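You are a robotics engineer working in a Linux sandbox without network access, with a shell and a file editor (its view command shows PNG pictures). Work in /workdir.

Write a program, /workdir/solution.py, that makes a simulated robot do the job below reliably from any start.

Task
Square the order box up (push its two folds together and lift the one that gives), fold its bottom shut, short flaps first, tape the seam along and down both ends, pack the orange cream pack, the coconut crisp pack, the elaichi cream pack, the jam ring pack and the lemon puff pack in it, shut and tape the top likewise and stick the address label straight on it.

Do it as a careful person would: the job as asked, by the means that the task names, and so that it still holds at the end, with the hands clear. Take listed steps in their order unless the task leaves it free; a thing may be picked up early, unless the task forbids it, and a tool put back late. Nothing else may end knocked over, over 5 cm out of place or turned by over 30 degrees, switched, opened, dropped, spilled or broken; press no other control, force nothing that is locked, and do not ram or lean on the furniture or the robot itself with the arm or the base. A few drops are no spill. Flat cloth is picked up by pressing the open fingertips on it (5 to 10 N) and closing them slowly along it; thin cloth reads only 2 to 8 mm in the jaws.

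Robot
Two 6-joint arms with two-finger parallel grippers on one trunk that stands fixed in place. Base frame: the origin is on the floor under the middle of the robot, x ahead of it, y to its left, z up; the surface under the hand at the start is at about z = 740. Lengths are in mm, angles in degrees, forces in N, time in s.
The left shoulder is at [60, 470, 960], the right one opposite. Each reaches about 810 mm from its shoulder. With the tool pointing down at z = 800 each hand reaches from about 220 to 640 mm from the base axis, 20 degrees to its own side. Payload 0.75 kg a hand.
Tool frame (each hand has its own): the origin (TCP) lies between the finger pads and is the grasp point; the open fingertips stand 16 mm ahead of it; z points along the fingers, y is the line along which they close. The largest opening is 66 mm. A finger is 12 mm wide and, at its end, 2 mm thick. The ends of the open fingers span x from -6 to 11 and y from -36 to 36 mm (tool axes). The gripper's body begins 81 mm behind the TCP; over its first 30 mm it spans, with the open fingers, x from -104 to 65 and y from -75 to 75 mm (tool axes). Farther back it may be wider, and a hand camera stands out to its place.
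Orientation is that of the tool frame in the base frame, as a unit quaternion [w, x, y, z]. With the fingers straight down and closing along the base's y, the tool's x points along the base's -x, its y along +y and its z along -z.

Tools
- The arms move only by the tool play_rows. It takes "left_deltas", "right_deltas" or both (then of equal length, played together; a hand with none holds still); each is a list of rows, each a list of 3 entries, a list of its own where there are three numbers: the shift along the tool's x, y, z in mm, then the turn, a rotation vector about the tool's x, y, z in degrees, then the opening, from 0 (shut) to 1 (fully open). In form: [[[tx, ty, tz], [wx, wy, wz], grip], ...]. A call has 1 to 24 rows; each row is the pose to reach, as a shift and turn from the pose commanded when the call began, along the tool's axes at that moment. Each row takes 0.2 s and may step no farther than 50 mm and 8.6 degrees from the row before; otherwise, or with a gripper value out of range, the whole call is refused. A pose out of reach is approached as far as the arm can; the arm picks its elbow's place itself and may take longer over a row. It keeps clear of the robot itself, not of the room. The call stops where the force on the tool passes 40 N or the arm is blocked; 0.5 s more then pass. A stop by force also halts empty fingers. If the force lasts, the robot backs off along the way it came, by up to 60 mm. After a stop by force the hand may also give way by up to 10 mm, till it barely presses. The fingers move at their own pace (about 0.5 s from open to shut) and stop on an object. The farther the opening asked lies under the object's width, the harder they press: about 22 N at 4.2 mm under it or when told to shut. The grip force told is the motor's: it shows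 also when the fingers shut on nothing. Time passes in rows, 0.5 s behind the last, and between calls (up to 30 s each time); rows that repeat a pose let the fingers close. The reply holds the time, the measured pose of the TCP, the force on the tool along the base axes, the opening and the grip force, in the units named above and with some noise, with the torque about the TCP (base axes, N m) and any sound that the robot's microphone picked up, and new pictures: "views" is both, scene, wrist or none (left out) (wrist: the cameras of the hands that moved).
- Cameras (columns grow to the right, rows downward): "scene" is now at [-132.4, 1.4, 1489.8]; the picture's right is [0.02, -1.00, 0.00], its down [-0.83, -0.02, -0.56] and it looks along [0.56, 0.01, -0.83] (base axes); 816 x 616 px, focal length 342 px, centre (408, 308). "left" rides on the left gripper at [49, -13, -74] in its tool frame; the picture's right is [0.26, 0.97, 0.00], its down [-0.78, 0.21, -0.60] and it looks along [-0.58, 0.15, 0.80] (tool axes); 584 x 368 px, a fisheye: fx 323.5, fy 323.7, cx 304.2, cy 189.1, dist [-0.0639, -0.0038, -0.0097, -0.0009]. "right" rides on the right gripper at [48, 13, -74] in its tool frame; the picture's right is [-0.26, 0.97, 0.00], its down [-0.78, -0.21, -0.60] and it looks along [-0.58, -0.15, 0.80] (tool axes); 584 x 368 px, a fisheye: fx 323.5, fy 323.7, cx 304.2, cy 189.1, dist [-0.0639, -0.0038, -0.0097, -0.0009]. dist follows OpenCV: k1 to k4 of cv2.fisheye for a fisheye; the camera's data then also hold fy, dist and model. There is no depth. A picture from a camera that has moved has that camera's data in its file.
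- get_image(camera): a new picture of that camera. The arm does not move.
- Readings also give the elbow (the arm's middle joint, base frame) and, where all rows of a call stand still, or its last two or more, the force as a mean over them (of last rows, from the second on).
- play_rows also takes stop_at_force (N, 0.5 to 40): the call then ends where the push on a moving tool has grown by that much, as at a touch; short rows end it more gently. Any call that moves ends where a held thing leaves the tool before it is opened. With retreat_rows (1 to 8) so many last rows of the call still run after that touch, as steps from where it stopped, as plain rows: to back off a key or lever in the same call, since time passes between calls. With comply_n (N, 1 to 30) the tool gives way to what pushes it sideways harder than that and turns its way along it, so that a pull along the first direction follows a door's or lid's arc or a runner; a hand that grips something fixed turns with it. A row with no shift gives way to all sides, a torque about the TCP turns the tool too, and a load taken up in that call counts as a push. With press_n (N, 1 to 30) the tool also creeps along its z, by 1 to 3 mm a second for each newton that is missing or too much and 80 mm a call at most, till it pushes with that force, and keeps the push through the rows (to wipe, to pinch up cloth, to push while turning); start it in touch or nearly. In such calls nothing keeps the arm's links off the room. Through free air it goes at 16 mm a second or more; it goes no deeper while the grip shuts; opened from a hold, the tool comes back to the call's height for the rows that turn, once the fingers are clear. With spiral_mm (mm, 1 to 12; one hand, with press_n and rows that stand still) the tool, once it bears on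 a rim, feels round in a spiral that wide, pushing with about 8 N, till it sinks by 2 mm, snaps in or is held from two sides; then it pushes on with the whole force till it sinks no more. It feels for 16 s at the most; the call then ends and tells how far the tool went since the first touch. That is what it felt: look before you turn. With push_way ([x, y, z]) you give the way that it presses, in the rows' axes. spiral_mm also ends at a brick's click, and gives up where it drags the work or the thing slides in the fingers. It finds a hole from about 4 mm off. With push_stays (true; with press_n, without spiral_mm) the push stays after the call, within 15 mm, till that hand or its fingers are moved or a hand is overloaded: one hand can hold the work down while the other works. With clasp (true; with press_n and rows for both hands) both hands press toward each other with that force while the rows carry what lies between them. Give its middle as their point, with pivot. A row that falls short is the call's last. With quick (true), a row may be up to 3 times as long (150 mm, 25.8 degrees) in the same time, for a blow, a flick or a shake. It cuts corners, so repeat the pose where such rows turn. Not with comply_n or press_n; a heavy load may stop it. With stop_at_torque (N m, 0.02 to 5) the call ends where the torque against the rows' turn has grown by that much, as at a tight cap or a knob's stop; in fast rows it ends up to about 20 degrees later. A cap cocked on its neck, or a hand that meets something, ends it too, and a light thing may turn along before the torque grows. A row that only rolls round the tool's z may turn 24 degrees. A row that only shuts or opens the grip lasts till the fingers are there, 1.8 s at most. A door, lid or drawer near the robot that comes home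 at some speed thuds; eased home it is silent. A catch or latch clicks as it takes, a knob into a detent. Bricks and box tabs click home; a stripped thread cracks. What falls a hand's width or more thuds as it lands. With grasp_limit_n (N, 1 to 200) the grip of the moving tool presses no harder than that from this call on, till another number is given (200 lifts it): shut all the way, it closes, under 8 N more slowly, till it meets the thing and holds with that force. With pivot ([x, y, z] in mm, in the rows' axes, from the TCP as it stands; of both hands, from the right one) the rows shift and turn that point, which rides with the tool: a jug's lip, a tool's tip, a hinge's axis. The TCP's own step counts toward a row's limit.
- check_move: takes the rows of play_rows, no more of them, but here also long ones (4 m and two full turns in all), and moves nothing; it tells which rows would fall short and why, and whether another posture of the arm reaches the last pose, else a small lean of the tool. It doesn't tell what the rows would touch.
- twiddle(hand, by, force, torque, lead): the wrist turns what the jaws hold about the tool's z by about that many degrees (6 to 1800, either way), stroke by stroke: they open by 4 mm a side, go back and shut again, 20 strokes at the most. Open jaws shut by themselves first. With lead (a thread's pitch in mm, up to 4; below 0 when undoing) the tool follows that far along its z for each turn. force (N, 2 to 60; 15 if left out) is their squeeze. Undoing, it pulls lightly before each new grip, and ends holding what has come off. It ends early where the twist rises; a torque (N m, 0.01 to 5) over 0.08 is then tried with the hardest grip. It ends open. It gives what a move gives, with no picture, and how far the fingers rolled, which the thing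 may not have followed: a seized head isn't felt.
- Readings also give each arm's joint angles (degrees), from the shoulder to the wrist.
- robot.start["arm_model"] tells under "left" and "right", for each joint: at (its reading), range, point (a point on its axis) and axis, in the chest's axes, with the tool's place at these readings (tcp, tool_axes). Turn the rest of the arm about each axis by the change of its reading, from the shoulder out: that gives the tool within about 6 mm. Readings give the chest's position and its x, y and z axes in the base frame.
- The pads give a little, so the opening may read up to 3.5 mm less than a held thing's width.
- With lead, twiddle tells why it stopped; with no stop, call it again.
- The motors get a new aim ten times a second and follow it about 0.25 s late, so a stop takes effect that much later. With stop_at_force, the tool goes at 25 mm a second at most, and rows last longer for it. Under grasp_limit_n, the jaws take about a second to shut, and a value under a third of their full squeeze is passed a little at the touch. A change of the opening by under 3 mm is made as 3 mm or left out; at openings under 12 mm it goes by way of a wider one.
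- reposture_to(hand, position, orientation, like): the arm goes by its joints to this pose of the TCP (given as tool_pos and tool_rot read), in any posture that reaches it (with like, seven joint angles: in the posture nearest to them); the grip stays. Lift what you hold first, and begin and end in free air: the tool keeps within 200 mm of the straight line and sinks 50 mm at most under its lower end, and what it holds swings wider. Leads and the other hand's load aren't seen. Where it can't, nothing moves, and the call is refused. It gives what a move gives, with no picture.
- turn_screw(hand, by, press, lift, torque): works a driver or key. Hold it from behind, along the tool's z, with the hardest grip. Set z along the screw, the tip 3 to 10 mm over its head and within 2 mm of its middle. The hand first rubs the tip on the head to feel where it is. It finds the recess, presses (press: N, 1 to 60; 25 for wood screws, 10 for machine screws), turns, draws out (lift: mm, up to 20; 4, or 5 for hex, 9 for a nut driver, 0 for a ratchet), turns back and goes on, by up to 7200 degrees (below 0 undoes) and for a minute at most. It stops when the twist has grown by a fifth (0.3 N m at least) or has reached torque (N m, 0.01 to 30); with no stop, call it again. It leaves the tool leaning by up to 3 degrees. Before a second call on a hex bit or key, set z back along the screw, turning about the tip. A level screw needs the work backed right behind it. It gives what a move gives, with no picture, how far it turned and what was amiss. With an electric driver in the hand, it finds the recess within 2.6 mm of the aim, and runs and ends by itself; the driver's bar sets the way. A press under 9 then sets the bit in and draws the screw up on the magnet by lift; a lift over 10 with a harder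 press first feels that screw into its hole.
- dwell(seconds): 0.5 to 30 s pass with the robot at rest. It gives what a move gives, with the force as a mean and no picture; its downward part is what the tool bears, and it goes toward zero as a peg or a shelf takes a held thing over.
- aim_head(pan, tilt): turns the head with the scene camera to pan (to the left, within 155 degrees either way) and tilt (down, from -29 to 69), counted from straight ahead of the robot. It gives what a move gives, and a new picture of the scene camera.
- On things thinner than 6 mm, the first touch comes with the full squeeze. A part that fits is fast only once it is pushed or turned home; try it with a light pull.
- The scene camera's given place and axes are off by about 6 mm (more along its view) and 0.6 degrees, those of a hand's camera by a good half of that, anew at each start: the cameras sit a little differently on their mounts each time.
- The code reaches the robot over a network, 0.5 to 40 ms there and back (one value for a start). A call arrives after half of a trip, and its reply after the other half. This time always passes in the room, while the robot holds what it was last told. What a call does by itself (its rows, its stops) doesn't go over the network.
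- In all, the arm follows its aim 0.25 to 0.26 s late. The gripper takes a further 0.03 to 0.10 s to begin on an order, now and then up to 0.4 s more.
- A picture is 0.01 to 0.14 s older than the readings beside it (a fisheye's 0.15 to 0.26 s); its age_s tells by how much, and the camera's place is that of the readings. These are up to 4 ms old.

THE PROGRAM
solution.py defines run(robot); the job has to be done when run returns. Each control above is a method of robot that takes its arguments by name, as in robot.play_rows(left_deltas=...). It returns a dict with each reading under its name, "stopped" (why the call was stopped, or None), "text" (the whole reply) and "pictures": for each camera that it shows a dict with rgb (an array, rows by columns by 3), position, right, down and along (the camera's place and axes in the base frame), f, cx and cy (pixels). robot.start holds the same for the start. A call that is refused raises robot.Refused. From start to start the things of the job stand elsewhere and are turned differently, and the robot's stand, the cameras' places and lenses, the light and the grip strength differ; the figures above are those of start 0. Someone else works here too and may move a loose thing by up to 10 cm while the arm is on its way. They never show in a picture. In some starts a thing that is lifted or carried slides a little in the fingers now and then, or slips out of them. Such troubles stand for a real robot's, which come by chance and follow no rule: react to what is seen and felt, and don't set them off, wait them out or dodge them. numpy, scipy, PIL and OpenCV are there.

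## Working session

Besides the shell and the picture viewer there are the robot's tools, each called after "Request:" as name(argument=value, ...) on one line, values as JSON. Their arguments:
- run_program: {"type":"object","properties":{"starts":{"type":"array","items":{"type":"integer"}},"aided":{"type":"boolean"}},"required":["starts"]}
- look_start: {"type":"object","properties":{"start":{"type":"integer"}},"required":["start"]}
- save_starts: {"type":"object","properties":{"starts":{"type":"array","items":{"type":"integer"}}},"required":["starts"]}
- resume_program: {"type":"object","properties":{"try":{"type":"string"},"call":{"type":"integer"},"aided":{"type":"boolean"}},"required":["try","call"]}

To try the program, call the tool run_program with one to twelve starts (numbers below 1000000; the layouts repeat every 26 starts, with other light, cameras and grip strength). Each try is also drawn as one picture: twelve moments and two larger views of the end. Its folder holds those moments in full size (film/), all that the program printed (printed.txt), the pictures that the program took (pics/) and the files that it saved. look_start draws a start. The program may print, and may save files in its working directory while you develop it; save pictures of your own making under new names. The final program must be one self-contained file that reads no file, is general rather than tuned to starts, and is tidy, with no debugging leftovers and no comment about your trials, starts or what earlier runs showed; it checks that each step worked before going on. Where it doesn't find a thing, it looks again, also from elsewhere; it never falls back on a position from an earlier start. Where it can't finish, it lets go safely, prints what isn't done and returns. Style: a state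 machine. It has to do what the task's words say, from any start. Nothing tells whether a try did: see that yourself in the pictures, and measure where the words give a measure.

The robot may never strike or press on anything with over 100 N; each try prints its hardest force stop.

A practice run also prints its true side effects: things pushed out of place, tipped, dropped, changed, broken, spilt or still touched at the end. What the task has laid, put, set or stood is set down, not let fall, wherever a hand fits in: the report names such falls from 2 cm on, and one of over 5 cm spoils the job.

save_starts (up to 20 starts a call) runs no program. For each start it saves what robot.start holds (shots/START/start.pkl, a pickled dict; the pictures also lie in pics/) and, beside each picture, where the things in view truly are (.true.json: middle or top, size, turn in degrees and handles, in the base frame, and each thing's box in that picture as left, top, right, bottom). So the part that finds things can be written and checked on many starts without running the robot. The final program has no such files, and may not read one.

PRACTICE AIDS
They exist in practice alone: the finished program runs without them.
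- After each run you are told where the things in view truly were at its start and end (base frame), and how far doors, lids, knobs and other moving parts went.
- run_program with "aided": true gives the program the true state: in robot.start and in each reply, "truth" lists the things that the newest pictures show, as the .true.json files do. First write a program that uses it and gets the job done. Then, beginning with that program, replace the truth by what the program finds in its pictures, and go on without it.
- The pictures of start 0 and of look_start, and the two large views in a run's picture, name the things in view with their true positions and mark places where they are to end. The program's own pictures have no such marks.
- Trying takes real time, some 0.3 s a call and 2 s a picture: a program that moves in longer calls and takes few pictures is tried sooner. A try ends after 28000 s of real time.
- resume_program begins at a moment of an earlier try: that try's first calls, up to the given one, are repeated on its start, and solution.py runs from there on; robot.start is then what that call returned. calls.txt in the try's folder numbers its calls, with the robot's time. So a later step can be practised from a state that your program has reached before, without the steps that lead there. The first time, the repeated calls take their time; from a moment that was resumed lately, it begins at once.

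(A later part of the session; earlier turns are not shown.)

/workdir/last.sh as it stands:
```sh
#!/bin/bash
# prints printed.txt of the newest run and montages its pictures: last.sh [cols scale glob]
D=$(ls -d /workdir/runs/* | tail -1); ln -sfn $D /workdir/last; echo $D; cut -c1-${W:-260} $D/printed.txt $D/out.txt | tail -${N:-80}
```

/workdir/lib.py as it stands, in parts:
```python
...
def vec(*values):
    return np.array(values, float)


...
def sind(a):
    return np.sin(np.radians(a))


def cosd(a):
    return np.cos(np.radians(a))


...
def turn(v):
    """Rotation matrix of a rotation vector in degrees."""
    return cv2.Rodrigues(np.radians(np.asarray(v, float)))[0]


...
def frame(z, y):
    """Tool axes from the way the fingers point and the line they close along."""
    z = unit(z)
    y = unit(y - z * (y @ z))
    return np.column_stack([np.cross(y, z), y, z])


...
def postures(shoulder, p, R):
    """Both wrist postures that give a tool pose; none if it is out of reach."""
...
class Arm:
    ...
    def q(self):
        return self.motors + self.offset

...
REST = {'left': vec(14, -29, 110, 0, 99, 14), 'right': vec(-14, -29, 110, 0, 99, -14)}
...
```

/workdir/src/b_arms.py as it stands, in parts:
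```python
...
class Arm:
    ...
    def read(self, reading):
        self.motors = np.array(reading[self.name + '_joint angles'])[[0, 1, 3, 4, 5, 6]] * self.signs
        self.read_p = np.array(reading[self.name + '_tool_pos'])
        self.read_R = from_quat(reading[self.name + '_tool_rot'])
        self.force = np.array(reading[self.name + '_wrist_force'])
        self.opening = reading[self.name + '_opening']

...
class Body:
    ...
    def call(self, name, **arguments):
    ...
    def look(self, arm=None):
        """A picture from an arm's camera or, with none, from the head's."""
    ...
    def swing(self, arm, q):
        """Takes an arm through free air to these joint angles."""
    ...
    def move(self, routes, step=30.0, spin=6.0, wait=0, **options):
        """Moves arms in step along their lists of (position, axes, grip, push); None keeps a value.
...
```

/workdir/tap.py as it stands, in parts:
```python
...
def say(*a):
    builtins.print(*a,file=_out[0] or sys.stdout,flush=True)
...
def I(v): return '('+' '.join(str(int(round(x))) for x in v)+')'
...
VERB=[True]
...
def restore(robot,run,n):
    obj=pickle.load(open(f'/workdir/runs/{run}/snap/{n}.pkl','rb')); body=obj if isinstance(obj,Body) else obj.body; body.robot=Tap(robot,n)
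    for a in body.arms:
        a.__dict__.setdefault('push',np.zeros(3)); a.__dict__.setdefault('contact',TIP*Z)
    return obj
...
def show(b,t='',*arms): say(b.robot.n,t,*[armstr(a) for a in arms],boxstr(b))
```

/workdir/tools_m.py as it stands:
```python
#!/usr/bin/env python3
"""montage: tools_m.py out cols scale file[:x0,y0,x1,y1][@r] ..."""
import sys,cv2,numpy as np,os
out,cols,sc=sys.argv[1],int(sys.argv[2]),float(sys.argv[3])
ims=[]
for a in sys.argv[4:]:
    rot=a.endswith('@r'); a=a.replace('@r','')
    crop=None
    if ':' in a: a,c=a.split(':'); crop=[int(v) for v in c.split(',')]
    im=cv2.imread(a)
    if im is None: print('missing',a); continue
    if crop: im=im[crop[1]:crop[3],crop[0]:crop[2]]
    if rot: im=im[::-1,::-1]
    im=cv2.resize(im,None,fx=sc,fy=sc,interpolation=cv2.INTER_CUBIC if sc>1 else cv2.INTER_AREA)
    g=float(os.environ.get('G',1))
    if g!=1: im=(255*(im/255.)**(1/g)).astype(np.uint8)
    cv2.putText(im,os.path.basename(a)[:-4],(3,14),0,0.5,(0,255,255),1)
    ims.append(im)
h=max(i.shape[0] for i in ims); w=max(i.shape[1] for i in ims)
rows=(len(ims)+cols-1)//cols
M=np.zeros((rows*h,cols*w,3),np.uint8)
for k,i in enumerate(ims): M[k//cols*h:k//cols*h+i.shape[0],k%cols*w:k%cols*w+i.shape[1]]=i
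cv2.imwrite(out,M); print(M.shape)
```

```bash
cd /workdir
cat > solution.py <<'E'
import sys; sys.path.insert(0,'/workdir')
from tap import *
def run(robot):
    b=restore(robot,'030_start1',104); L,R=b.arms; O=np.zeros(3); VERB[0]=False
    def both(*W,**k): return b.move({L:[w[0] for w in W],R:[w[1] for w in W]},**k)
    p0,B0=vec(421,-41,834),np.column_stack([turn(Z*2)[:,1],Z,turn(Z*2)[:,0]])
    def hands(p,B,tl,tr,f,out=0):
        res=[]
        for s,t in((1,tl),(-1,tr)):
            n=s*B[:,0]; T=frame(-n*cosd(t)-B[:,1]*sind(t),-B[:,2])
            res.append((p+B[:,1]*15+n*(133+out)-T@vec(2+6*s*np.clip(t/10,-1,1),0,17),T,.8,-n*f))
        return res
    def state(k):
        x,y,z,tip,yaw,tl,tr,f=k; return hands(vec(x,y,z),turn(Z*yaw)@turn(B0[:,0]*tip)@B0,tl,tr,f)
    b.swing(L,REST['left'])
    W=hands(p0,B0,10,10,0,30)
    for a,w in zip(b.arms,W): b.swing(a,min(postures(a.shoulder,w[0]+Z*100,w[1]),key=lambda q:q[4])); say(I(a.q))
    both(W); both(hands(p0,B0,10,10,0,3),hands(p0,B0,10,10,8),step=10,wait=2); show(b,'clasp',L,R)
    K=[(*p0,0,0,10,10,8),(405,-40,860,0,0,10,10,8),(395,-55,930,30,0,5,5,8),(395,-55,930,60,0,0,0,8),(390,-55,900,90,0,0,0,8),(385,-55,900,90,20,12,-15,8),(385,-55,900,90,40,25,-30,8),(385,-55,900,90,62,38,-46,8),(385,-55,885,90,62,38,-46,8)]
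    for k0,k1 in zip(K,K[1:]):
        both(*[state(k) for k in np.linspace(k0,k1,7)[1:]]); show(b,I(k1[3:5]),L,R); say(I(L.q),I(R.q))
    B=turn(Z*62)@turn(B0[:,0]*90)@B0; p=vec(385,-55,885)
    both(hands(p,B,38,-46,0),hands(p,B,38,-46,0,20),step=10); b.look(); show(b,'free')
    both([(w[0]-w[1][:,2]*30+Z*80,w[1]) for w in hands(p,B,38,-46,0,20)])
    both([(w[0]-w[1][:,2]*60+Z*200,w[1]) for w in hands(p,B,38,-46,0,20)])
    for a in b.arms: b.swing(a,REST[a.name])
    b.look(); show(b,'end')
E
python dry.py 030_start1 104; grep '^(' tmp/dry/out.txt
```

```text
DRY FAILED Trouble('the right arm has no posture for [ 560. -179. 1085.]') [25, 5]
(-21 25 116 79 -68 140)
(8 25 114 -93 -79 42)
(-28 35 115 69 -68 152) (15 34 116 -85 -76 30)
(-30 28 113 70 -71 115) (13 27 116 -88 -83 67)
(-30 32 114 65 -74 89) (13 31 117 -83 -86 93)
(-30 38 113 63 -76 64) (13 37 116 -82 -86 118)
(-38 31 129 44 -77 77) (14 44 99 -87 -88 128)
(-50 29 136 23 -77 85) (17 52 81 -90 -89 138)
(-65 31 133 -4 -74 91) (21 63 58 -91 -91 150)
(-65 34 133 -4 -77 91) (21 64 58 -91 -91 148)
```

```bash
cd /workdir && sed -i '/both(\[(w\[0\]-w\[1\]\[:,2\]\*60+Z\*200/d; s/w\[1\]\[:,2\]\*30+Z\*80/w[1][:,2]*70+Z*110/' solution.py; python dry.py 030_start1 104
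```

```text
dry ok, 36 s, joint room 3
```

Request:
resume_program(try="030_start1", call=104, aided=true)

```text
start 1: the program crashed; ended at 210 s after 14 calls; force stops 0; side effects: order label is still touched; picture: runs/036_start1/film.png
truly, at the start (base frame, mm): order box middle [421.0, 104.0, 742.0], turned -84.0 degrees; orange cream pack middle [313.0, 355.0, 766.0], turned -84.0 degrees; order box inside top [374.0, 99.0, 833.0], turned -84.0 degrees; coconut crisp pack middle [376.0, 367.0, 766.0], turned -87.0 degrees; elaichi cream pack middle [440.0, 367.0, 766.0], turned -83.0 degrees; jam ring pack middle [503.0, 379.0, 766.0], turned -86.0 degrees; lemon puff pack middle [568.0, 379.0, 766.0], turned -84.0 degrees; address label middle [637.0, -190.0, 815.0], turned -90.0 degrees; order box back bottom flap middle [340.0, -85.0, 752.0], turned to 0.0 degrees (shut 90.0, open 0.0); order box back wall middle [438.0, -75.0, 752.0], turned to 178.0 degrees (shut 90.0, open 0.0); order box front bottom flap middle [322.0, 94.0, 742.0], turned to 0.0 degrees (shut 90.0, open 0.0); order box left bottom flap middle [322.0, 135.0, 749.0], turned to 0.0 degrees (shut 90.0, open 0.0); order box left wall middle [417.0, 144.0, 749.0], turned to 2.0 degrees (shut 90.0, open 0.0); order tray middle [440.0, 370.0, 746.0], turned -85.0 degrees; order box back top flap middle [537.0, -65.0, 752.0], turned to 0.0 degrees (shut 90.0, open 0.0); order box front top flap middle [519.0, 114.0, 742.0], turned to 0.0 degrees (shut 90.0, open 0.0)
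truly, at the end (base frame, mm): order box middle [320.0, -108.0, 884.0], turned -17.0 degrees; orange cream pack middle [313.0, 355.0, 766.0], turned -84.0 degrees; order box inside top [347.0, -20.0, 931.0], turned -17.0 degrees; coconut crisp pack middle [376.0, 367.0, 766.0], turned -87.0 degrees; elaichi cream pack middle [440.0, 367.0, 766.0], turned -83.0 degrees; jam ring pack middle [503.0, 379.0, 766.0], turned -86.0 degrees; lemon puff pack middle [568.0, 379.0, 766.0], turned -84.0 degrees; address label middle [637.0, -190.0, 815.0], turned -90.0 degrees; order box left wall middle [258.0, -2.0, 884.0], turned to 62.6 degrees (shut 90.0, open 0.0); order box right wall middle [509.0, -80.0, 884.0], turned to 62.6 degrees (shut 90.0, open 0.0); order box left bottom flap middle [258.0, -2.0, 979.0], turned to -0.0 degrees (shut 90.0, open 0.0); order box right top flap middle [509.0, -80.0, 789.0], turned to 0.0 degrees (shut 90.0, open 0.0); order box right bottom flap middle [509.0, -80.0, 979.0], turned to -0.0 degrees (shut 90.0, open 0.0); order box left top flap middle [258.0, -2.0, 789.0], turned to -0.0 degrees (shut 90.0, open 0.0); order box back wall middle [447.0, 25.0, 884.0], turned to 117.4 degrees (shut 90.0, open 0.0); order box front bottom flap middle [320.0, -107.0, 983.0], turned to 0.1 degrees (shut 90.0, open 0.0)
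truly, parts that move: order box back bottom flap turns from 90 (shut) to 0 (open) degrees: 0 at the start, 0 to 0 on the way, 0 at the end; order box back wall turns from 90 (shut) to 0 (open) degrees: 178 at the start, 89.1 to 178 on the way, 117.4 at the end; order box front bottom flap turns from 90 (shut) to 0 (open) degrees: 0 at the start, 0 to 0.1 on the way, 0.1 at the end; order box left bottom flap turns from 90 (shut) to 0 (open) degrees: 0 at the start, 0 to 0 on the way, -0 at the end; order box left wall turns from 90 (shut) to 0 (open) degrees: 2 at the start, 2 to 90.9 on the way, 62.6 at the end; order box back top flap turns from 90 (shut) to 0 (open) degrees: 0 at the start, 0 to 0.2 on the way, 0.2 at the end; order box front top flap turns from 90 (shut) to 0 (open) degrees: 0 at the start, 0 to 0.4 on the way, 0.4 at the end; order box right wall turns from 90 (shut) to 0 (open) degrees: 90.9 at the start, 47.3 to 90.9 on the way, 62.6 at the end
Traceback (most recent call last):
  File "solution.py", line 23, in run
    both(hands(p,B,38,-46,0),hands(p,B,38,-46,0,20),step=10); b.look(); show(b,'free')
    ~~~~^^^^^^^^^^^^^^^^^^^^^^^^^^^^^^^^^^^^^^^^^^^^^^^^^^^^
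  File "solution.py", line 5, in both
    def both(*W,**k): return b.move({L:[w[0] for w in W],R:[w[1] for w in W]},**k)
                             ~~~~~~^^^^^^^^^^^^^^^^^^^^^^^^^^^^^^^^^^^^^^^^^^^^^^^
  File "/workdir/lib.py", line 333, in move
    stopped = self._play({arm: rows[first:first + 24] for arm, rows in plans.items()}, options)
  File "/workdir/tap.py", line 42, in _play
    st=play(s,plans,options)
  File "/workdir/lib.py", line 353, in _play
    raise Trouble(f'the {arm.name} arm fell short of its path')
lib.Trouble: the left arm fell short of its path
```

```bash
cd /workdir && ./last.sh | grep -v '^(' | sed 's/ o53//g'; ./tools_m.py tmp/m.png 2 1.3 $(ls last/p/*scene.png | tail -2 | sed 's/$/:170,100,660,420/')
```

```text
/workdir/runs/036_start1
Traceback (most recent call last):
  File "solution.py", line 23, in run
    both(hands(p,B,38,-46,0),hands(p,B,38,-46,0,20),step=10); b.look(); show(b,'free')
    ~~~~^^^^^^^^^^^^^^^^^^^^^^^^^^^^^^^^^^^^^^^^^^^^^^^^^^^^
  File "solution.py", line 5, in both
    def both(*W,**k): return b.move({L:[w[0] for w in W],R:[w[1] for w in W]},**k)
                             ~~~~~~^^^^^^^^^^^^^^^^^^^^^^^^^^^^^^^^^^^^^^^^^^^^^^^
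  File "/workdir/lib.py", line 333, in move
    stopped = self._play({arm: rows[first:first + 24] for arm, rows in plans.items()}, options)
  File "/workdir/tap.py", line 42, in _play
    st=play(s,plans,options)
  File "/workdir/lib.py", line 353, in _play
    raise Trouble(f'the {arm.name} arm fell short of its path')
lib.Trouble: the left arm fell short of its path
109 clasp L(415 109 844) lag(-1 -1 0) push(-1 -5 1) F(-1 8 1) R(425 -190 846) lag(-1 2 -2) push(-1 6 3) F(-1 -7 0) box(424 -41 834) l92/2 w/88 h/0 e12 lw=81 rw=81
110 (0 0) L(399 110 869) lag(-1 -2 -1) push(-1 -5 2) F(3 6 -4) R(410 -188 874) lag(0 2 0) push(-1 6 1) F(2 -5 -2) box(408 -40 861) l92/2 w/88 h/1 e13 lw=81 rw=81
111 (30 0) L(396 95 941) lag(1 0 1) push(-1 -6 0) F(-1 7 -1) R(405 -202 942) lag(-3 3 -1) push(1 7 2) F(3 -6 -2) box(399 -54 930) l91/2 w/62 h/-28 e9 lw=84 rw=83
112 (60 0) L(399 94 935) lag(-2 -1 -2) push(0 -7 1) F(-1 6 0) R(414 -203 939) lag(-1 2 1) push(0 7 0) F(2 -5 2) box(400 -54 927) l92/-0 w/34 h/-56 e6 lw=86 rw=86
113 (90 0) L(395 94 900) lag(-3 -1 0) push(1 -7 0) F(-2 8 0) R(412 -203 902) lag(0 1 2) push(0 7 -1) F(0 -7 0) box(393 -55 896) l93/-0 w/4 h/-86 e5 lw=86 rw=86
114 (90 20) L(338 89 898) lag(0 0 -2) push(2 -5 2) F(0 5 -4) R(453 -184 900) lag(-5 5 0) push(0 7 -1) F(0 -6 2) box(387 -52 893) l111/-0 w/3 h/-87 e20 lw=75 rw=75
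115 (90 40) L(298 70 899) lag(3 2 -1) push(4 -6 1) F(-2 3 -6) R(490 -153 899) lag(-6 5 -1) push(-2 6 -1) F(0 -5 3) box(386 -42 895) l127/1 w/5 h/-85 e28 lw=64 rw=64
116 (90 62) L(269 34 899) lag(11 5 -1) push(4 -4 1) F(-4 4 2) R(510 -101 898) lag(-14 13 -2) push(-1 4 0) F(-2 -3 0) box(380 -33 887) l148/0 w/4 h/-86 e36 lw=49 rw=49
117 (90 62) L(273 35 888) lag(16 6 3) push(2 -3 -1) F(-1 2 2) R(504 -93 884) lag(-20 20 -1) push(0 2 -1) F(-4 -2 2) box(382 -31 883) l153/-4 w/-1 h/-86 e37 lw=47 rw=47
(416, 1274, 3)
```

View /workdir/tmp/m.png

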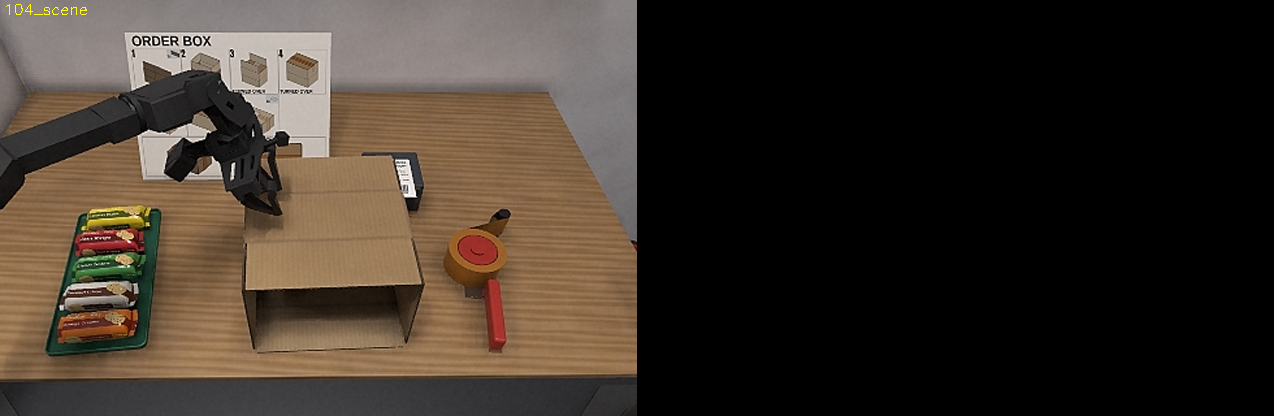

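```bash
cd /workdir && cat > solution.py <<'E'
import sys; sys.path.insert(0,'/workdir')
from tap import *
def run(robot):
    b=restore(robot,'030_start1',104); L,R=b.arms; O=np.zeros(3); VERB[0]=False
    def both(*W,**k): return b.move({L:[w[0] for w in W],R:[w[1] for w in W]},**k)
    p0,B0=vec(421,-41,834),np.column_stack([turn(Z*2)[:,1],Z,turn(Z*2)[:,0]])
    def hands(p,B,t,f,out=0):
        res=[]
        for s in(1,-1):
            n=s*B[:,0]; T=frame(-n*cosd(t)+B[:,2]*sind(t),s*B[:,1])
            res.append((p+B[:,1]*35+n*(133+out)-T@vec(2-6*np.clip(t/10,-1,1),0,17),T,1,-n*f))
        return res
    def state(k):
        x,y,z,tip,yaw,t,f=k; return hands(vec(x,y,z),turn(Z*yaw)@turn(B0[:,0]*tip)@B0,t,f)
    b.swing(L,REST['left'])
    W=hands(p0,B0,0,0,30)
    for a,w in zip(b.arms,W): b.swing(a,min(postures(a.shoulder,w[0]+Z*100,w[1]),key=lambda q:q[4])); say(I(a.q))
    both(W); both(hands(p0,B0,0,0,3),hands(p0,B0,0,8),step=10,wait=2); show(b,'clasp',L,R)
    K=[(*p0,0,0,0,8),(405,-40,860,0,0,0,8),(390,-55,930,30,0,0,8),(385,-60,930,60,0,0,8),(375,-65,900,90,0,8,8),(365,-75,900,90,20,10,8),(360,-85,900,90,42,10,8),(360,-85,885,90,42,10,8)]
    for k0,k1 in zip(K,K[1:]):
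        both(*[state(k) for k in np.linspace(k0,k1,7)[1:]]); show(b,I(k1[3:5]),L,R); say(I(L.q),I(R.q))
    B=turn(Z*42)@turn(B0[:,0]*90)@B0; p=vec(360,-85,885)
    both(hands(p,B,10,0),hands(p,B,10,0,10),step=10); show(b,'free')
    both(hands(p+Z*60,B,30,0,20)); both(hands(p+Z*130,B,45,0,20));say(I(L.q),I(R.q))
    b.look(); show(b,'end')
E
python dry.py 030_start1 104; grep '^(' tmp/dry/out.txt
```

```text
DRY FAILED Trouble('the right arm has no posture for [ 480. -181.  899.]') [21, 5]
(-21 26 116 72 -76 54)
(8 27 115 -86 -87 -51)
(-28 37 115 65 -77 65) (15 37 116 -80 -85 -63)
(-30 27 114 66 -72 26) (13 26 118 -84 -85 -24)
(-30 31 111 66 -73 -4) (12 30 115 -84 -86 6)
(-31 35 111 68 -66 -32) (11 33 116 -88 -79 32)
(-46 23 133 26 -59 -10) (13 45 87 -105 -92 47)
```

```bash
cd /workdir && python - <<'E'
s=open('solution.py').read()
s=s.replace("s*B[:,1])","-s*B[:,1])").replace("vec(2-6*","vec(2+6*").replace("key=lambda q:q[4]","key=lambda q:-q[4]")
s=s.replace("(390,-55,930,30,0,0,8),(385,-60,930,60,0,0,8),(375,-65,900,90,0,8,8),(365,-75,900,90,20,10,8),(360,-85,900,90,42,10,8),(360,-85,885,90,42,10,8)","(390,-55,930,30,0,5,8),(385,-60,930,60,0,15,8),(375,-65,905,90,0,30,8),(365,-75,905,90,20,33,8),(360,-85,900,90,42,35,8),(360,-85,885,90,42,35,8)")
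s=s.replace("hands(p,B,10,0),hands(p,B,10,0,10)","hands(p,B,35,0),hands(p,B,35,0,10)").replace("B,30,0,20","B,40,0,20")
open('solution.py','w').write(s)
E
python dry.py 030_start1 104; grep '^(' tmp/dry/out.txt
```

```text
DRY FAILED Trouble('the left arm has no posture for [309.  66. 905.]') [21, 5]
(-21 27 115 -108 76 54)
(8 28 114 95 86 -51)
(-28 37 114 -115 77 65) (15 37 115 100 85 -63)
(-31 25 117 -117 67 27) (13 23 120 99 80 -24)
(-32 22 115 -113 54 -8) (13 19 120 94 70 10)
(-34 25 108 -87 47 -58) (15 21 115 75 62 52)
(-48 11 126 -127 22 -39) (17 35 88 58 80 59)
```

```bash
cd /workdir && python - <<'E'
s=open('solution.py').read()
s=s.replace("n=s*B[:,0]; T=frame(-n*cosd(t)+B[:,2]*sind(t),-s*B[:,1])","n=s*B[:,0]; a=t if s<0 else t*10/35; T=frame(-n*cosd(a)+B[:,2]*sind(a),B[:,1])").replace("vec(2+6*np.clip(t/10","vec(2-s*6*np.clip(a/10").replace("key=lambda q:-q[4]","key=lambda q:a.side*q[4]")
open('solution.py','w').write(s)
E
python dry.py 030_start1 104; grep '^(' tmp/dry/out.txt
```

```text
DRY FAILED Trouble('the right arm cannot reach [ 504. -183. 1021.]') [24, 5]
(-21 26 116 72 -76 54)
(8 28 114 95 86 -51)
(-28 37 115 65 -77 65) (15 37 115 100 85 -63)
(-30 26 115 65 -71 26) (13 23 120 99 80 -24)
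(-30 29 113 66 -67 -5) (13 19 120 94 70 10)
(-31 34 111 69 -65 -33) (15 21 115 75 62 52)
(-46 23 133 26 -59 -10) (17 35 88 58 80 59)
(-73 25 132 -32 -60 12) (22 56 46 50 103 65)
(-73 28 132 -30 -63 10) (22 57 48 49 102 63)
```

```bash
cd /workdir && python - <<'E'
s=open('solution.py').read()
s=s[:s.index("    both(hands(p+Z*60")]+'''    l,w=B[:,0],B[:,1]
    def flap(a,lean,out=0,r=55,up=0):
        res=[]
        for s in(1,-1):
            n=s*l*cosd(a)+Z*sind(a); T=frame(-Z*cosd(lean)-s*l*sind(lean),w)
            c=min((vec(-4,0,17),vec(8,0,17)),key=lambda c:n@T@c)
            res.append((p+s*l*130+Z*(49+up)+r*(Z*cosd(a)-s*l*sind(a))+n*(4+out)-T@c,T,.6,O))
        return res
    both(hands(p+Z*50,B,40,0,10)); both(flap(0,55,10)); b.look(); show(b,'ready'); say(I(L.q),I(R.q))
    K=[(0,55),(45,40),(90,25),(115,20),(135,15)]
    for k0,k1 in zip(K,K[1:]): both(*[flap(*k) for k in np.linspace(k0,k1,6)[1:]],step=10); show(b,k1,L,R); say(I(L.q),I(R.q))
    b.call('dwell',seconds=15); show(b,'held')
    both(flap(115,20),flap(90,20),flap(70,20),flap(60,20,20),step=10,wait=5); show(b,'free')
    both(flap(45,20,0,60,70))
    for a in b.arms: b.swing(a,REST[a.name])
    b.look(); show(b,'end')
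'''
open('solution.py','w').write(s)
E
python dry.py 030_start1 104; grep '^(' tmp/dry/out.txt | tail -5
```

```text
DRY FAILED Trouble('the left arm has no posture for [255.  36. 980.]') [32, 5]
(-30 29 113 66 -67 -5) (13 19 120 94 70 10)
(-31 34 111 69 -65 -33) (15 21 115 75 62 52)
(-46 23 133 26 -59 -10) (17 35 88 58 80 59)
(-73 25 132 -32 -60 12) (22 56 46 50 103 65)
(-73 28 132 -30 -63 10) (22 57 48 49 102 63)
```

```bash
cd /workdir && ls && cat solution.py && cat tap.py && cat dry.py
```

```text
__pycache__
build.sh
cams.py
dev.py
dry.py
last
last.sh
lib.py
pics
recal.py
runs
sfm.py
shots
solution.py
src
start0
tap.py
tmp
tools_m.py
import sys; sys.path.insert(0,'/workdir')
from tap import *
def run(robot):
    b=restore(robot,'030_start1',104); L,R=b.arms; O=np.zeros(3); VERB[0]=False
    def both(*W,**k): return b.move({L:[w[0] for w in W],R:[w[1] for w in W]},**k)
    p0,B0=vec(421,-41,834),np.column_stack([turn(Z*2)[:,1],Z,turn(Z*2)[:,0]])
    def hands(p,B,t,f,out=0):
        res=[]
        for s in(1,-1):
            n=s*B[:,0]; a=t if s<0 else t*10/35; T=frame(-n*cosd(a)+B[:,2]*sind(a),B[:,1])
            res.append((p+B[:,1]*35+n*(133+out)-T@vec(2-s*6*np.clip(a/10,-1,1),0,17),T,1,-n*f))
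        return res
    def state(k):
        x,y,z,tip,yaw,t,f=k; return hands(vec(x,y,z),turn(Z*yaw)@turn(B0[:,0]*tip)@B0,t,f)
    b.swing(L,REST['left'])
    W=hands(p0,B0,0,0,30)
    for a,w in zip(b.arms,W): b.swing(a,min(postures(a.shoulder,w[0]+Z*100,w[1]),key=lambda q:a.side*q[4])); say(I(a.q))
    both(W); both(hands(p0,B0,0,0,3),hands(p0,B0,0,8),step=10,wait=2); show(b,'clasp',L,R)
    K=[(*p0,0,0,0,8),(405,-40,860,0,0,0,8),(390,-55,930,30,0,5,8),(385,-60,930,60,0,15,8),(375,-65,905,90,0,30,8),(365,-75,905,90,20,33,8),(360,-85,900,90,42,35,8),(360,-85,885,90,42,35,8)]
    for k0,k1 in zip(K,K[1:]):
        both(*[state(k) for k in np.linspace(k0,k1,7)[1:]]); show(b,I(k1[3:5]),L,R); say(I(L.q),I(R.q))
    B=turn(Z*42)@turn(B0[:,0]*90)@B0; p=vec(360,-85,885)
    both(hands(p,B,35,0),hands(p,B,35,0,10),step=10); show(b,'free')
    l,w=B[:,0],B[:,1]
    def flap(a,lean,out=0,r=55,up=0):
        res=[]
        for s in(1,-1):
            n=s*l*cosd(a)+Z*sind(a); T=frame(-Z*cosd(lean)-s*l*sind(lean),w)
            c=min((vec(-4,0,17),vec(8,0,17)),key=lambda c:n@T@c)
            res.append((p+s*l*130+Z*(49+up)+r*(Z*cosd(a)-s*l*sind(a))+n*(4+out)-T@c,T,.6,O))
        return res
    both(hands(p+Z*50,B,40,0,10)); both(flap(0,55,10)); b.look(); show(b,'ready'); say(I(L.q),I(R.q))
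    K=[(0,55),(45,40),(90,25),(115,20),(135,15)]
    for k0,k1 in zip(K,K[1:]): both(*[flap(*k) for k in np.linspace(k0,k1,6)[1:]],step=10); show(b,k1,L,R); say(I(L.q),I(R.q))
    b.call('dwell',seconds=15); show(b,'held')
    both(flap(115,20),flap(90,20),flap(70,20),flap(60,20,20),step=10,wait=5); show(b,'free')
    both(flap(45,20,0,60,70))
    for a in b.arms: b.swing(a,REST[a.name])
    b.look(); show(b,'end')
"""development tap around the robot: log, pictures, truth, snapshots"""
import os,sys,pickle,builtins,time
os.environ.setdefault('OMP_NUM_THREADS','1')
from lib import *
np.set_printoptions(precision=1,suppress=True,linewidth=220)
_out=[None]
def say(*a):
    builtins.print(*a,file=_out[0] or sys.stdout,flush=True)
class Tap:
    def __init__(s,robot,n=0):
        _out[0]=open('out.txt','w'); s.robot=robot; s.Refused=robot.Refused; s.start=robot.start; s.n=n; s.truth={}; s.now={}; s.log=open('log.pkl','wb'); s.take('start',{},robot.start)
    def take(s,name,k,r):
        if r.get('truth'): s.now={t['name'].replace('order box ',''):t for t in r['truth']}; s.truth.update(s.now)
        for c,d in (r.get('pictures') or {}).items():
            os.makedirs('p',exist_ok=True); cv2.imwrite(f'p/{s.n:03d}_{c}.png',d['rgb'][...,::-1])
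        s.reply=r
        rr={a:b for a,b in r.items() if a not in('pictures','text')}; rr['pictures']={c:{a:b for a,b in d.items() if a!='rgb'} for c,d in (r.get('pictures') or {}).items()}
        pickle.dump(dict(n=s.n,name=name,k=k,r=rr),s.log); s.log.flush()
    def __getattr__(s,name):
        def f(**k):
            try: r=getattr(s.robot,name)(**k)
            except s.Refused as e: say('REFUSED',name,e); raise
            s.n+=1; s.take(name,k,r); return r
        return f
def readlog(run):
    f=open(f'/workdir/runs/{run}/log.pkl','rb'); L=[]
    while True:
        try: L.append(pickle.load(f))
        except EOFError: return L
SHOWQ=[False]
def I(v): return '('+' '.join(str(int(round(x))) for x in v)+')'
def armstr(a):
    p,R=a.pose; return f'{a.name[0].upper()}{I(p)} lag{I(a.lag)} push{I(a.felt)} F{I(a.force)} o{a.opening:.0f}'+(f' q{I(a.q)}' if SHOWQ[0] else '')
def extra(r):
    return {k:v for k,v in r.items() if k not in('text','pictures','truth','time','stopped','taken','arm_model') and not k.startswith(('left_','right_','chest','head')) and 'joints allow' not in k and 'stops so' not in k} or ''
VERB=[True]
def auto(body):
    t=body.robot; body.robot=None; os.makedirs('snap',exist_ok=True); f=f'snap/{t.n}.pkl'; pickle.dump(body,open(f,'wb')); body.robot=t
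def _wrap():
    play,swing,look=Body._play,Body.swing,Body.look
    def _play(s,plans,options):
        st=play(s,plans,options)
        if VERB[0] or st: say(s.robot.n,' | '.join(armstr(a) for a in plans),(st or '')[:90],extra(s.robot.reply))
        auto(s); return st
    def _swing(s,arm,q):
        try: swing(s,arm,q); auto(s)
        finally:
            if VERB[0]: say(s.robot.n,'swing',armstr(arm),(s.robot.reply['stopped'] or '')[:90],extra(s.robot.reply))
    def _look(s,arm=None):
        v=look(s,arm); v.n=s.robot.n; d={k:x for k,x in v.__dict__.items() if k not in('rgb','arm')}; d['name']=arm.name if arm else 'scene'; d['truth']=s.robot.now
        pickle.dump(d,open(f'p/{v.n:03d}_{d["name"]}.pkl','wb'))
        if VERB[0]: say(v.n,'look',d['name'])
        auto(s); return v
    Body._play,Body.swing,Body.look=_play,_swing,_look
_wrap()
def loadview(f):
    f=f[:-4] if f[-4]=='.' else f
    v=View.__new__(View); v.__dict__.update(pickle.load(open(f+'.pkl','rb'))); v.rgb=cv2.imread(f+'.png')[...,::-1].copy(); v.arm=None; return v
def snap(obj,body,tag=''):
    """save state at the current call number"""
    t=body.robot; body.robot=None; os.makedirs('snap',exist_ok=True); pickle.dump(obj,open(f'snap/{t.n}.pkl','wb')); body.robot=t; say('--- SNAP',t.n,tag)
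def restore(robot,run,n):
    obj=pickle.load(open(f'/workdir/runs/{run}/snap/{n}.pkl','rb')); body=obj if isinstance(obj,Body) else obj.body; body.robot=Tap(robot,n)
    for a in body.arms:
        a.__dict__.setdefault('push',np.zeros(3)); a.__dict__.setdefault('contact',TIP*Z)
    return obj
def angles(b):
    T=b.robot.now
    say('   ANG',' '.join(f"{''.join(w[0] for w in n.split())}={t['now']:.3g}" for n,t in sorted(T.items()) if 'now' in t),'| box',*[T.get('order box',{}).get(k) for k in('centre','yaw','tilt')])
def tell(b,*names):
    for n,t in b.robot.now.items():
        if any(k in n for k in names): say('   T',n,{k:v for k,v in t.items() if k not in('name','box','moves','shut_open')})
def save(f,im): cv2.imwrite(f,np.ascontiguousarray(im[...,::-1]))
def tip(p,R,g=None,f=None): return (p-TIP*R[:,2],R,g,f)
def lookpose(arm,target,direction,dist,up=Z):
    s=-arm.side; cam=vec(48.5,13*s,-74); al=unit([-0.58,-0.15*s,0.8]); dn=unit([-0.78,-0.21*s,-0.6])
    R=frame(direction,up)@frame(al,dn).T
    return np.array(target)-unit(direction)*dist-R@cam,R
def best(arm,p,R):
    qs=[q for q in postures(arm.shoulder,p,R) if joint_room(q)>4]
    if not qs: raise Trouble(f'no posture {p}')
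    return max(qs,key=lambda q:q[4])
def ortho(v,o,ex,ey,xr,yr,s=2.0,grid=20):
    xs=np.arange(xr[0],xr[1],1/s); ys=np.arange(yr[0],yr[1],1/s)
    u=v.pixel(o+xs[None,:,None]*ex+ys[:,None,None]*ey).astype(np.float32); im=cv2.remap(v.rgb,u[...,0],u[...,1],cv2.INTER_CUBIC)
    if grid:
        gx=range(int(np.ceil(xr[0]/grid))*grid,int(xr[1]),grid); gy=range(int(np.ceil(yr[0]/grid))*grid,int(yr[1]),grid)
        for x in gx:
            for y in gy: cv2.circle(im,(int((x-xr[0])*s),int((y-yr[0])*s)),1,(0,255,255),-1)
            if x%(2*grid)==0: cv2.putText(im,str(x),(int((x-xr[0])*s)-8,10),0,0.35,(0,255,255),1)
        for y in gy:
            if y%(2*grid)==0: cv2.putText(im,str(y),(0,int((y-yr[0])*s)+4),0,0.35,(0,255,255),1)
    return im
def true_box(b,T=None):
    """centre and axes (length, width, height) of the squared box from the truth"""
    T=T or b.robot.now; P=[];Q=[]
    S={'front':vec(0,-1,0),'back':vec(0,1,0),'left':vec(1,0,0),'right':vec(-1,0,0)}
    for n,t in T.items():
        w=n.split(); c=t.get('centre') or t.get('middle')
        if n=='order box': w=['front','wall']
        if w[0] not in S or c is None: continue
        s=S[w[0]]; long=s[1]!=0; p=s*(92 if long else 132)
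        if w[-1]=='flap':
            a=t['now']; u=Z*(1 if w[1]=='top' else -1); p=s*(90 if long else 130)+u*(53 if long else 49)+46*(u*cosd(a)-s*sind(a))+2*(s*cosd(a)+u*sind(a))
        P.append(p); Q.append(c)
    P=np.array(P); Q=np.array(Q,float); u,_,vt=np.linalg.svd((Q-Q.mean(0)).T@(P-P.mean(0))); R=u@np.diag([1,1,np.linalg.det(u@vt)])@vt
    p=Q.mean(0)-R@P.mean(0); return p,R,np.abs(P@R.T+p-Q).max()
def boxstr(b):
    T=b.robot.now
    try: p,R,e=true_box(b); s=f'box{I(p)} l{heading(R[:,0]):.0f}/{np.degrees(np.arcsin(R[2,0])):.0f} w/{np.degrees(np.arcsin(R[2,1])):.0f} h/{np.degrees(np.arcsin(R[2,2])):.0f} e{e:.0f}'
    except Exception as x: s='box?'
    return s+' '+' '.join(f"{''.join(w[0] for w in n.split())}={t['now']:.0f}" for n,t in sorted(T.items()) if 'now' in t and (abs(t['now'])>1.5) and n!='back wall')
def show(b,t='',*arms): say(b.robot.n,t,*[armstr(a) for a in arms],boxstr(b))
"""dry run of solution.py on a purely kinematic stand-in: python dry.py run call"""
import sys,os,runpy,copy; sys.path.insert(0,'/workdir')
from tap import *
import tap
class Fake:
    class Refused(Exception): pass
    def __init__(s,run,n):
        log=[e for e in readlog(run) if e['n']<=n]; s.r={}; T={}
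        for e in log:
            s.r.update({k:v for k,v in e['r'].items() if k!='pictures'})
            T.update({t['name']:t for t in e['r'].get('truth') or []})
        s.r['truth']=list(T.values()); s.r['stopped']=None; s.start=dict(s.r); s.t=0
        b=pickle.load(open(f'/workdir/runs/{run}/snap/{n}.pkl','rb')); b=b if isinstance(b,Body) else b.body
        s.arms={a.name:a for a in b.arms}; s.aim={a.name:a.aim for a in b.arms}; s.q={a.name:a.motors for a in b.arms}; s.room=99
    def put(s,name,p,R,near):
        a=s.arms[name]; q=min(postures(a.shoulder,p,R),key=lambda q:np.abs(q-near).sum()); s.q[name]=q; s.room=min(s.room,joint_room(q))
        q=q+SAG+SAG_PER_NM*a.torque(q); p,R=chain(a.shoulder,q)[:2]
        s.r[name+'_joint angles']=np.insert(q*a.signs,2,0).tolist(); s.r[name+'_tool_pos']=p.tolist(); s.r[name+'_tool_rot']=to_quat(R)
    def play_rows(s,**k):
        for name in s.arms:
            rows=k.get(name+'_deltas')
            if not rows: continue
            p0,R0=s.aim[name]; last=(p0,R0); n=len(rows)
            for t,w,g in rows:
                p,R=p0+R0@t,R0@turn(w); d=turn_of(last[1].T@R)
                if np.linalg.norm(p-last[0])>50 or np.linalg.norm(d)>8.6: raise s.Refused(f'step {np.linalg.norm(p-last[0]):.0f} mm {np.linalg.norm(d):.1f} deg')
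                last=(p,R); s.put(name,p,R,s.q[name])
            s.aim[name]=last; s.r[name+'_opening']=66*g
        s.t+=n*.2+.5; return dict(s.r)
    def reposture_to(s,hand,position,orientation,like):
        s.aim[hand]=(np.array(position),from_quat(orientation)); s.put(hand,*s.aim[hand],np.array(like)[[0,1,3,4,5,6]]*s.arms[hand].signs); s.t+=3; return dict(s.r)
    def dwell(s,seconds): s.t+=seconds; return dict(s.r)
    def aim_head(s,**k): return dict(s.r)
    def get_image(s,camera):
        return dict(s.r,pictures={camera:dict(rgb=np.zeros((368,584,3),np.uint8),position=[0,0,1500],right=[0,-1,0],down=[-1,0,0],along=[0,0,-1],f=330,cx=292,cy=184)})
f=Fake(sys.argv[1],int(sys.argv[2])); os.makedirs('/workdir/tmp/dry',exist_ok=True); os.chdir('/workdir/tmp/dry')
try: runpy.run_path('/workdir/solution.py')['run'](f); print(f'dry ok, {f.t:.0f} s, joint room {f.room:.0f}')
except Exception as e:
    import traceback; print('DRY FAILED',repr(e),[t.lineno for t in traceback.extract_tb(e.__traceback__) if 'solution' in t.filename or 'steps' in t.filename])
```

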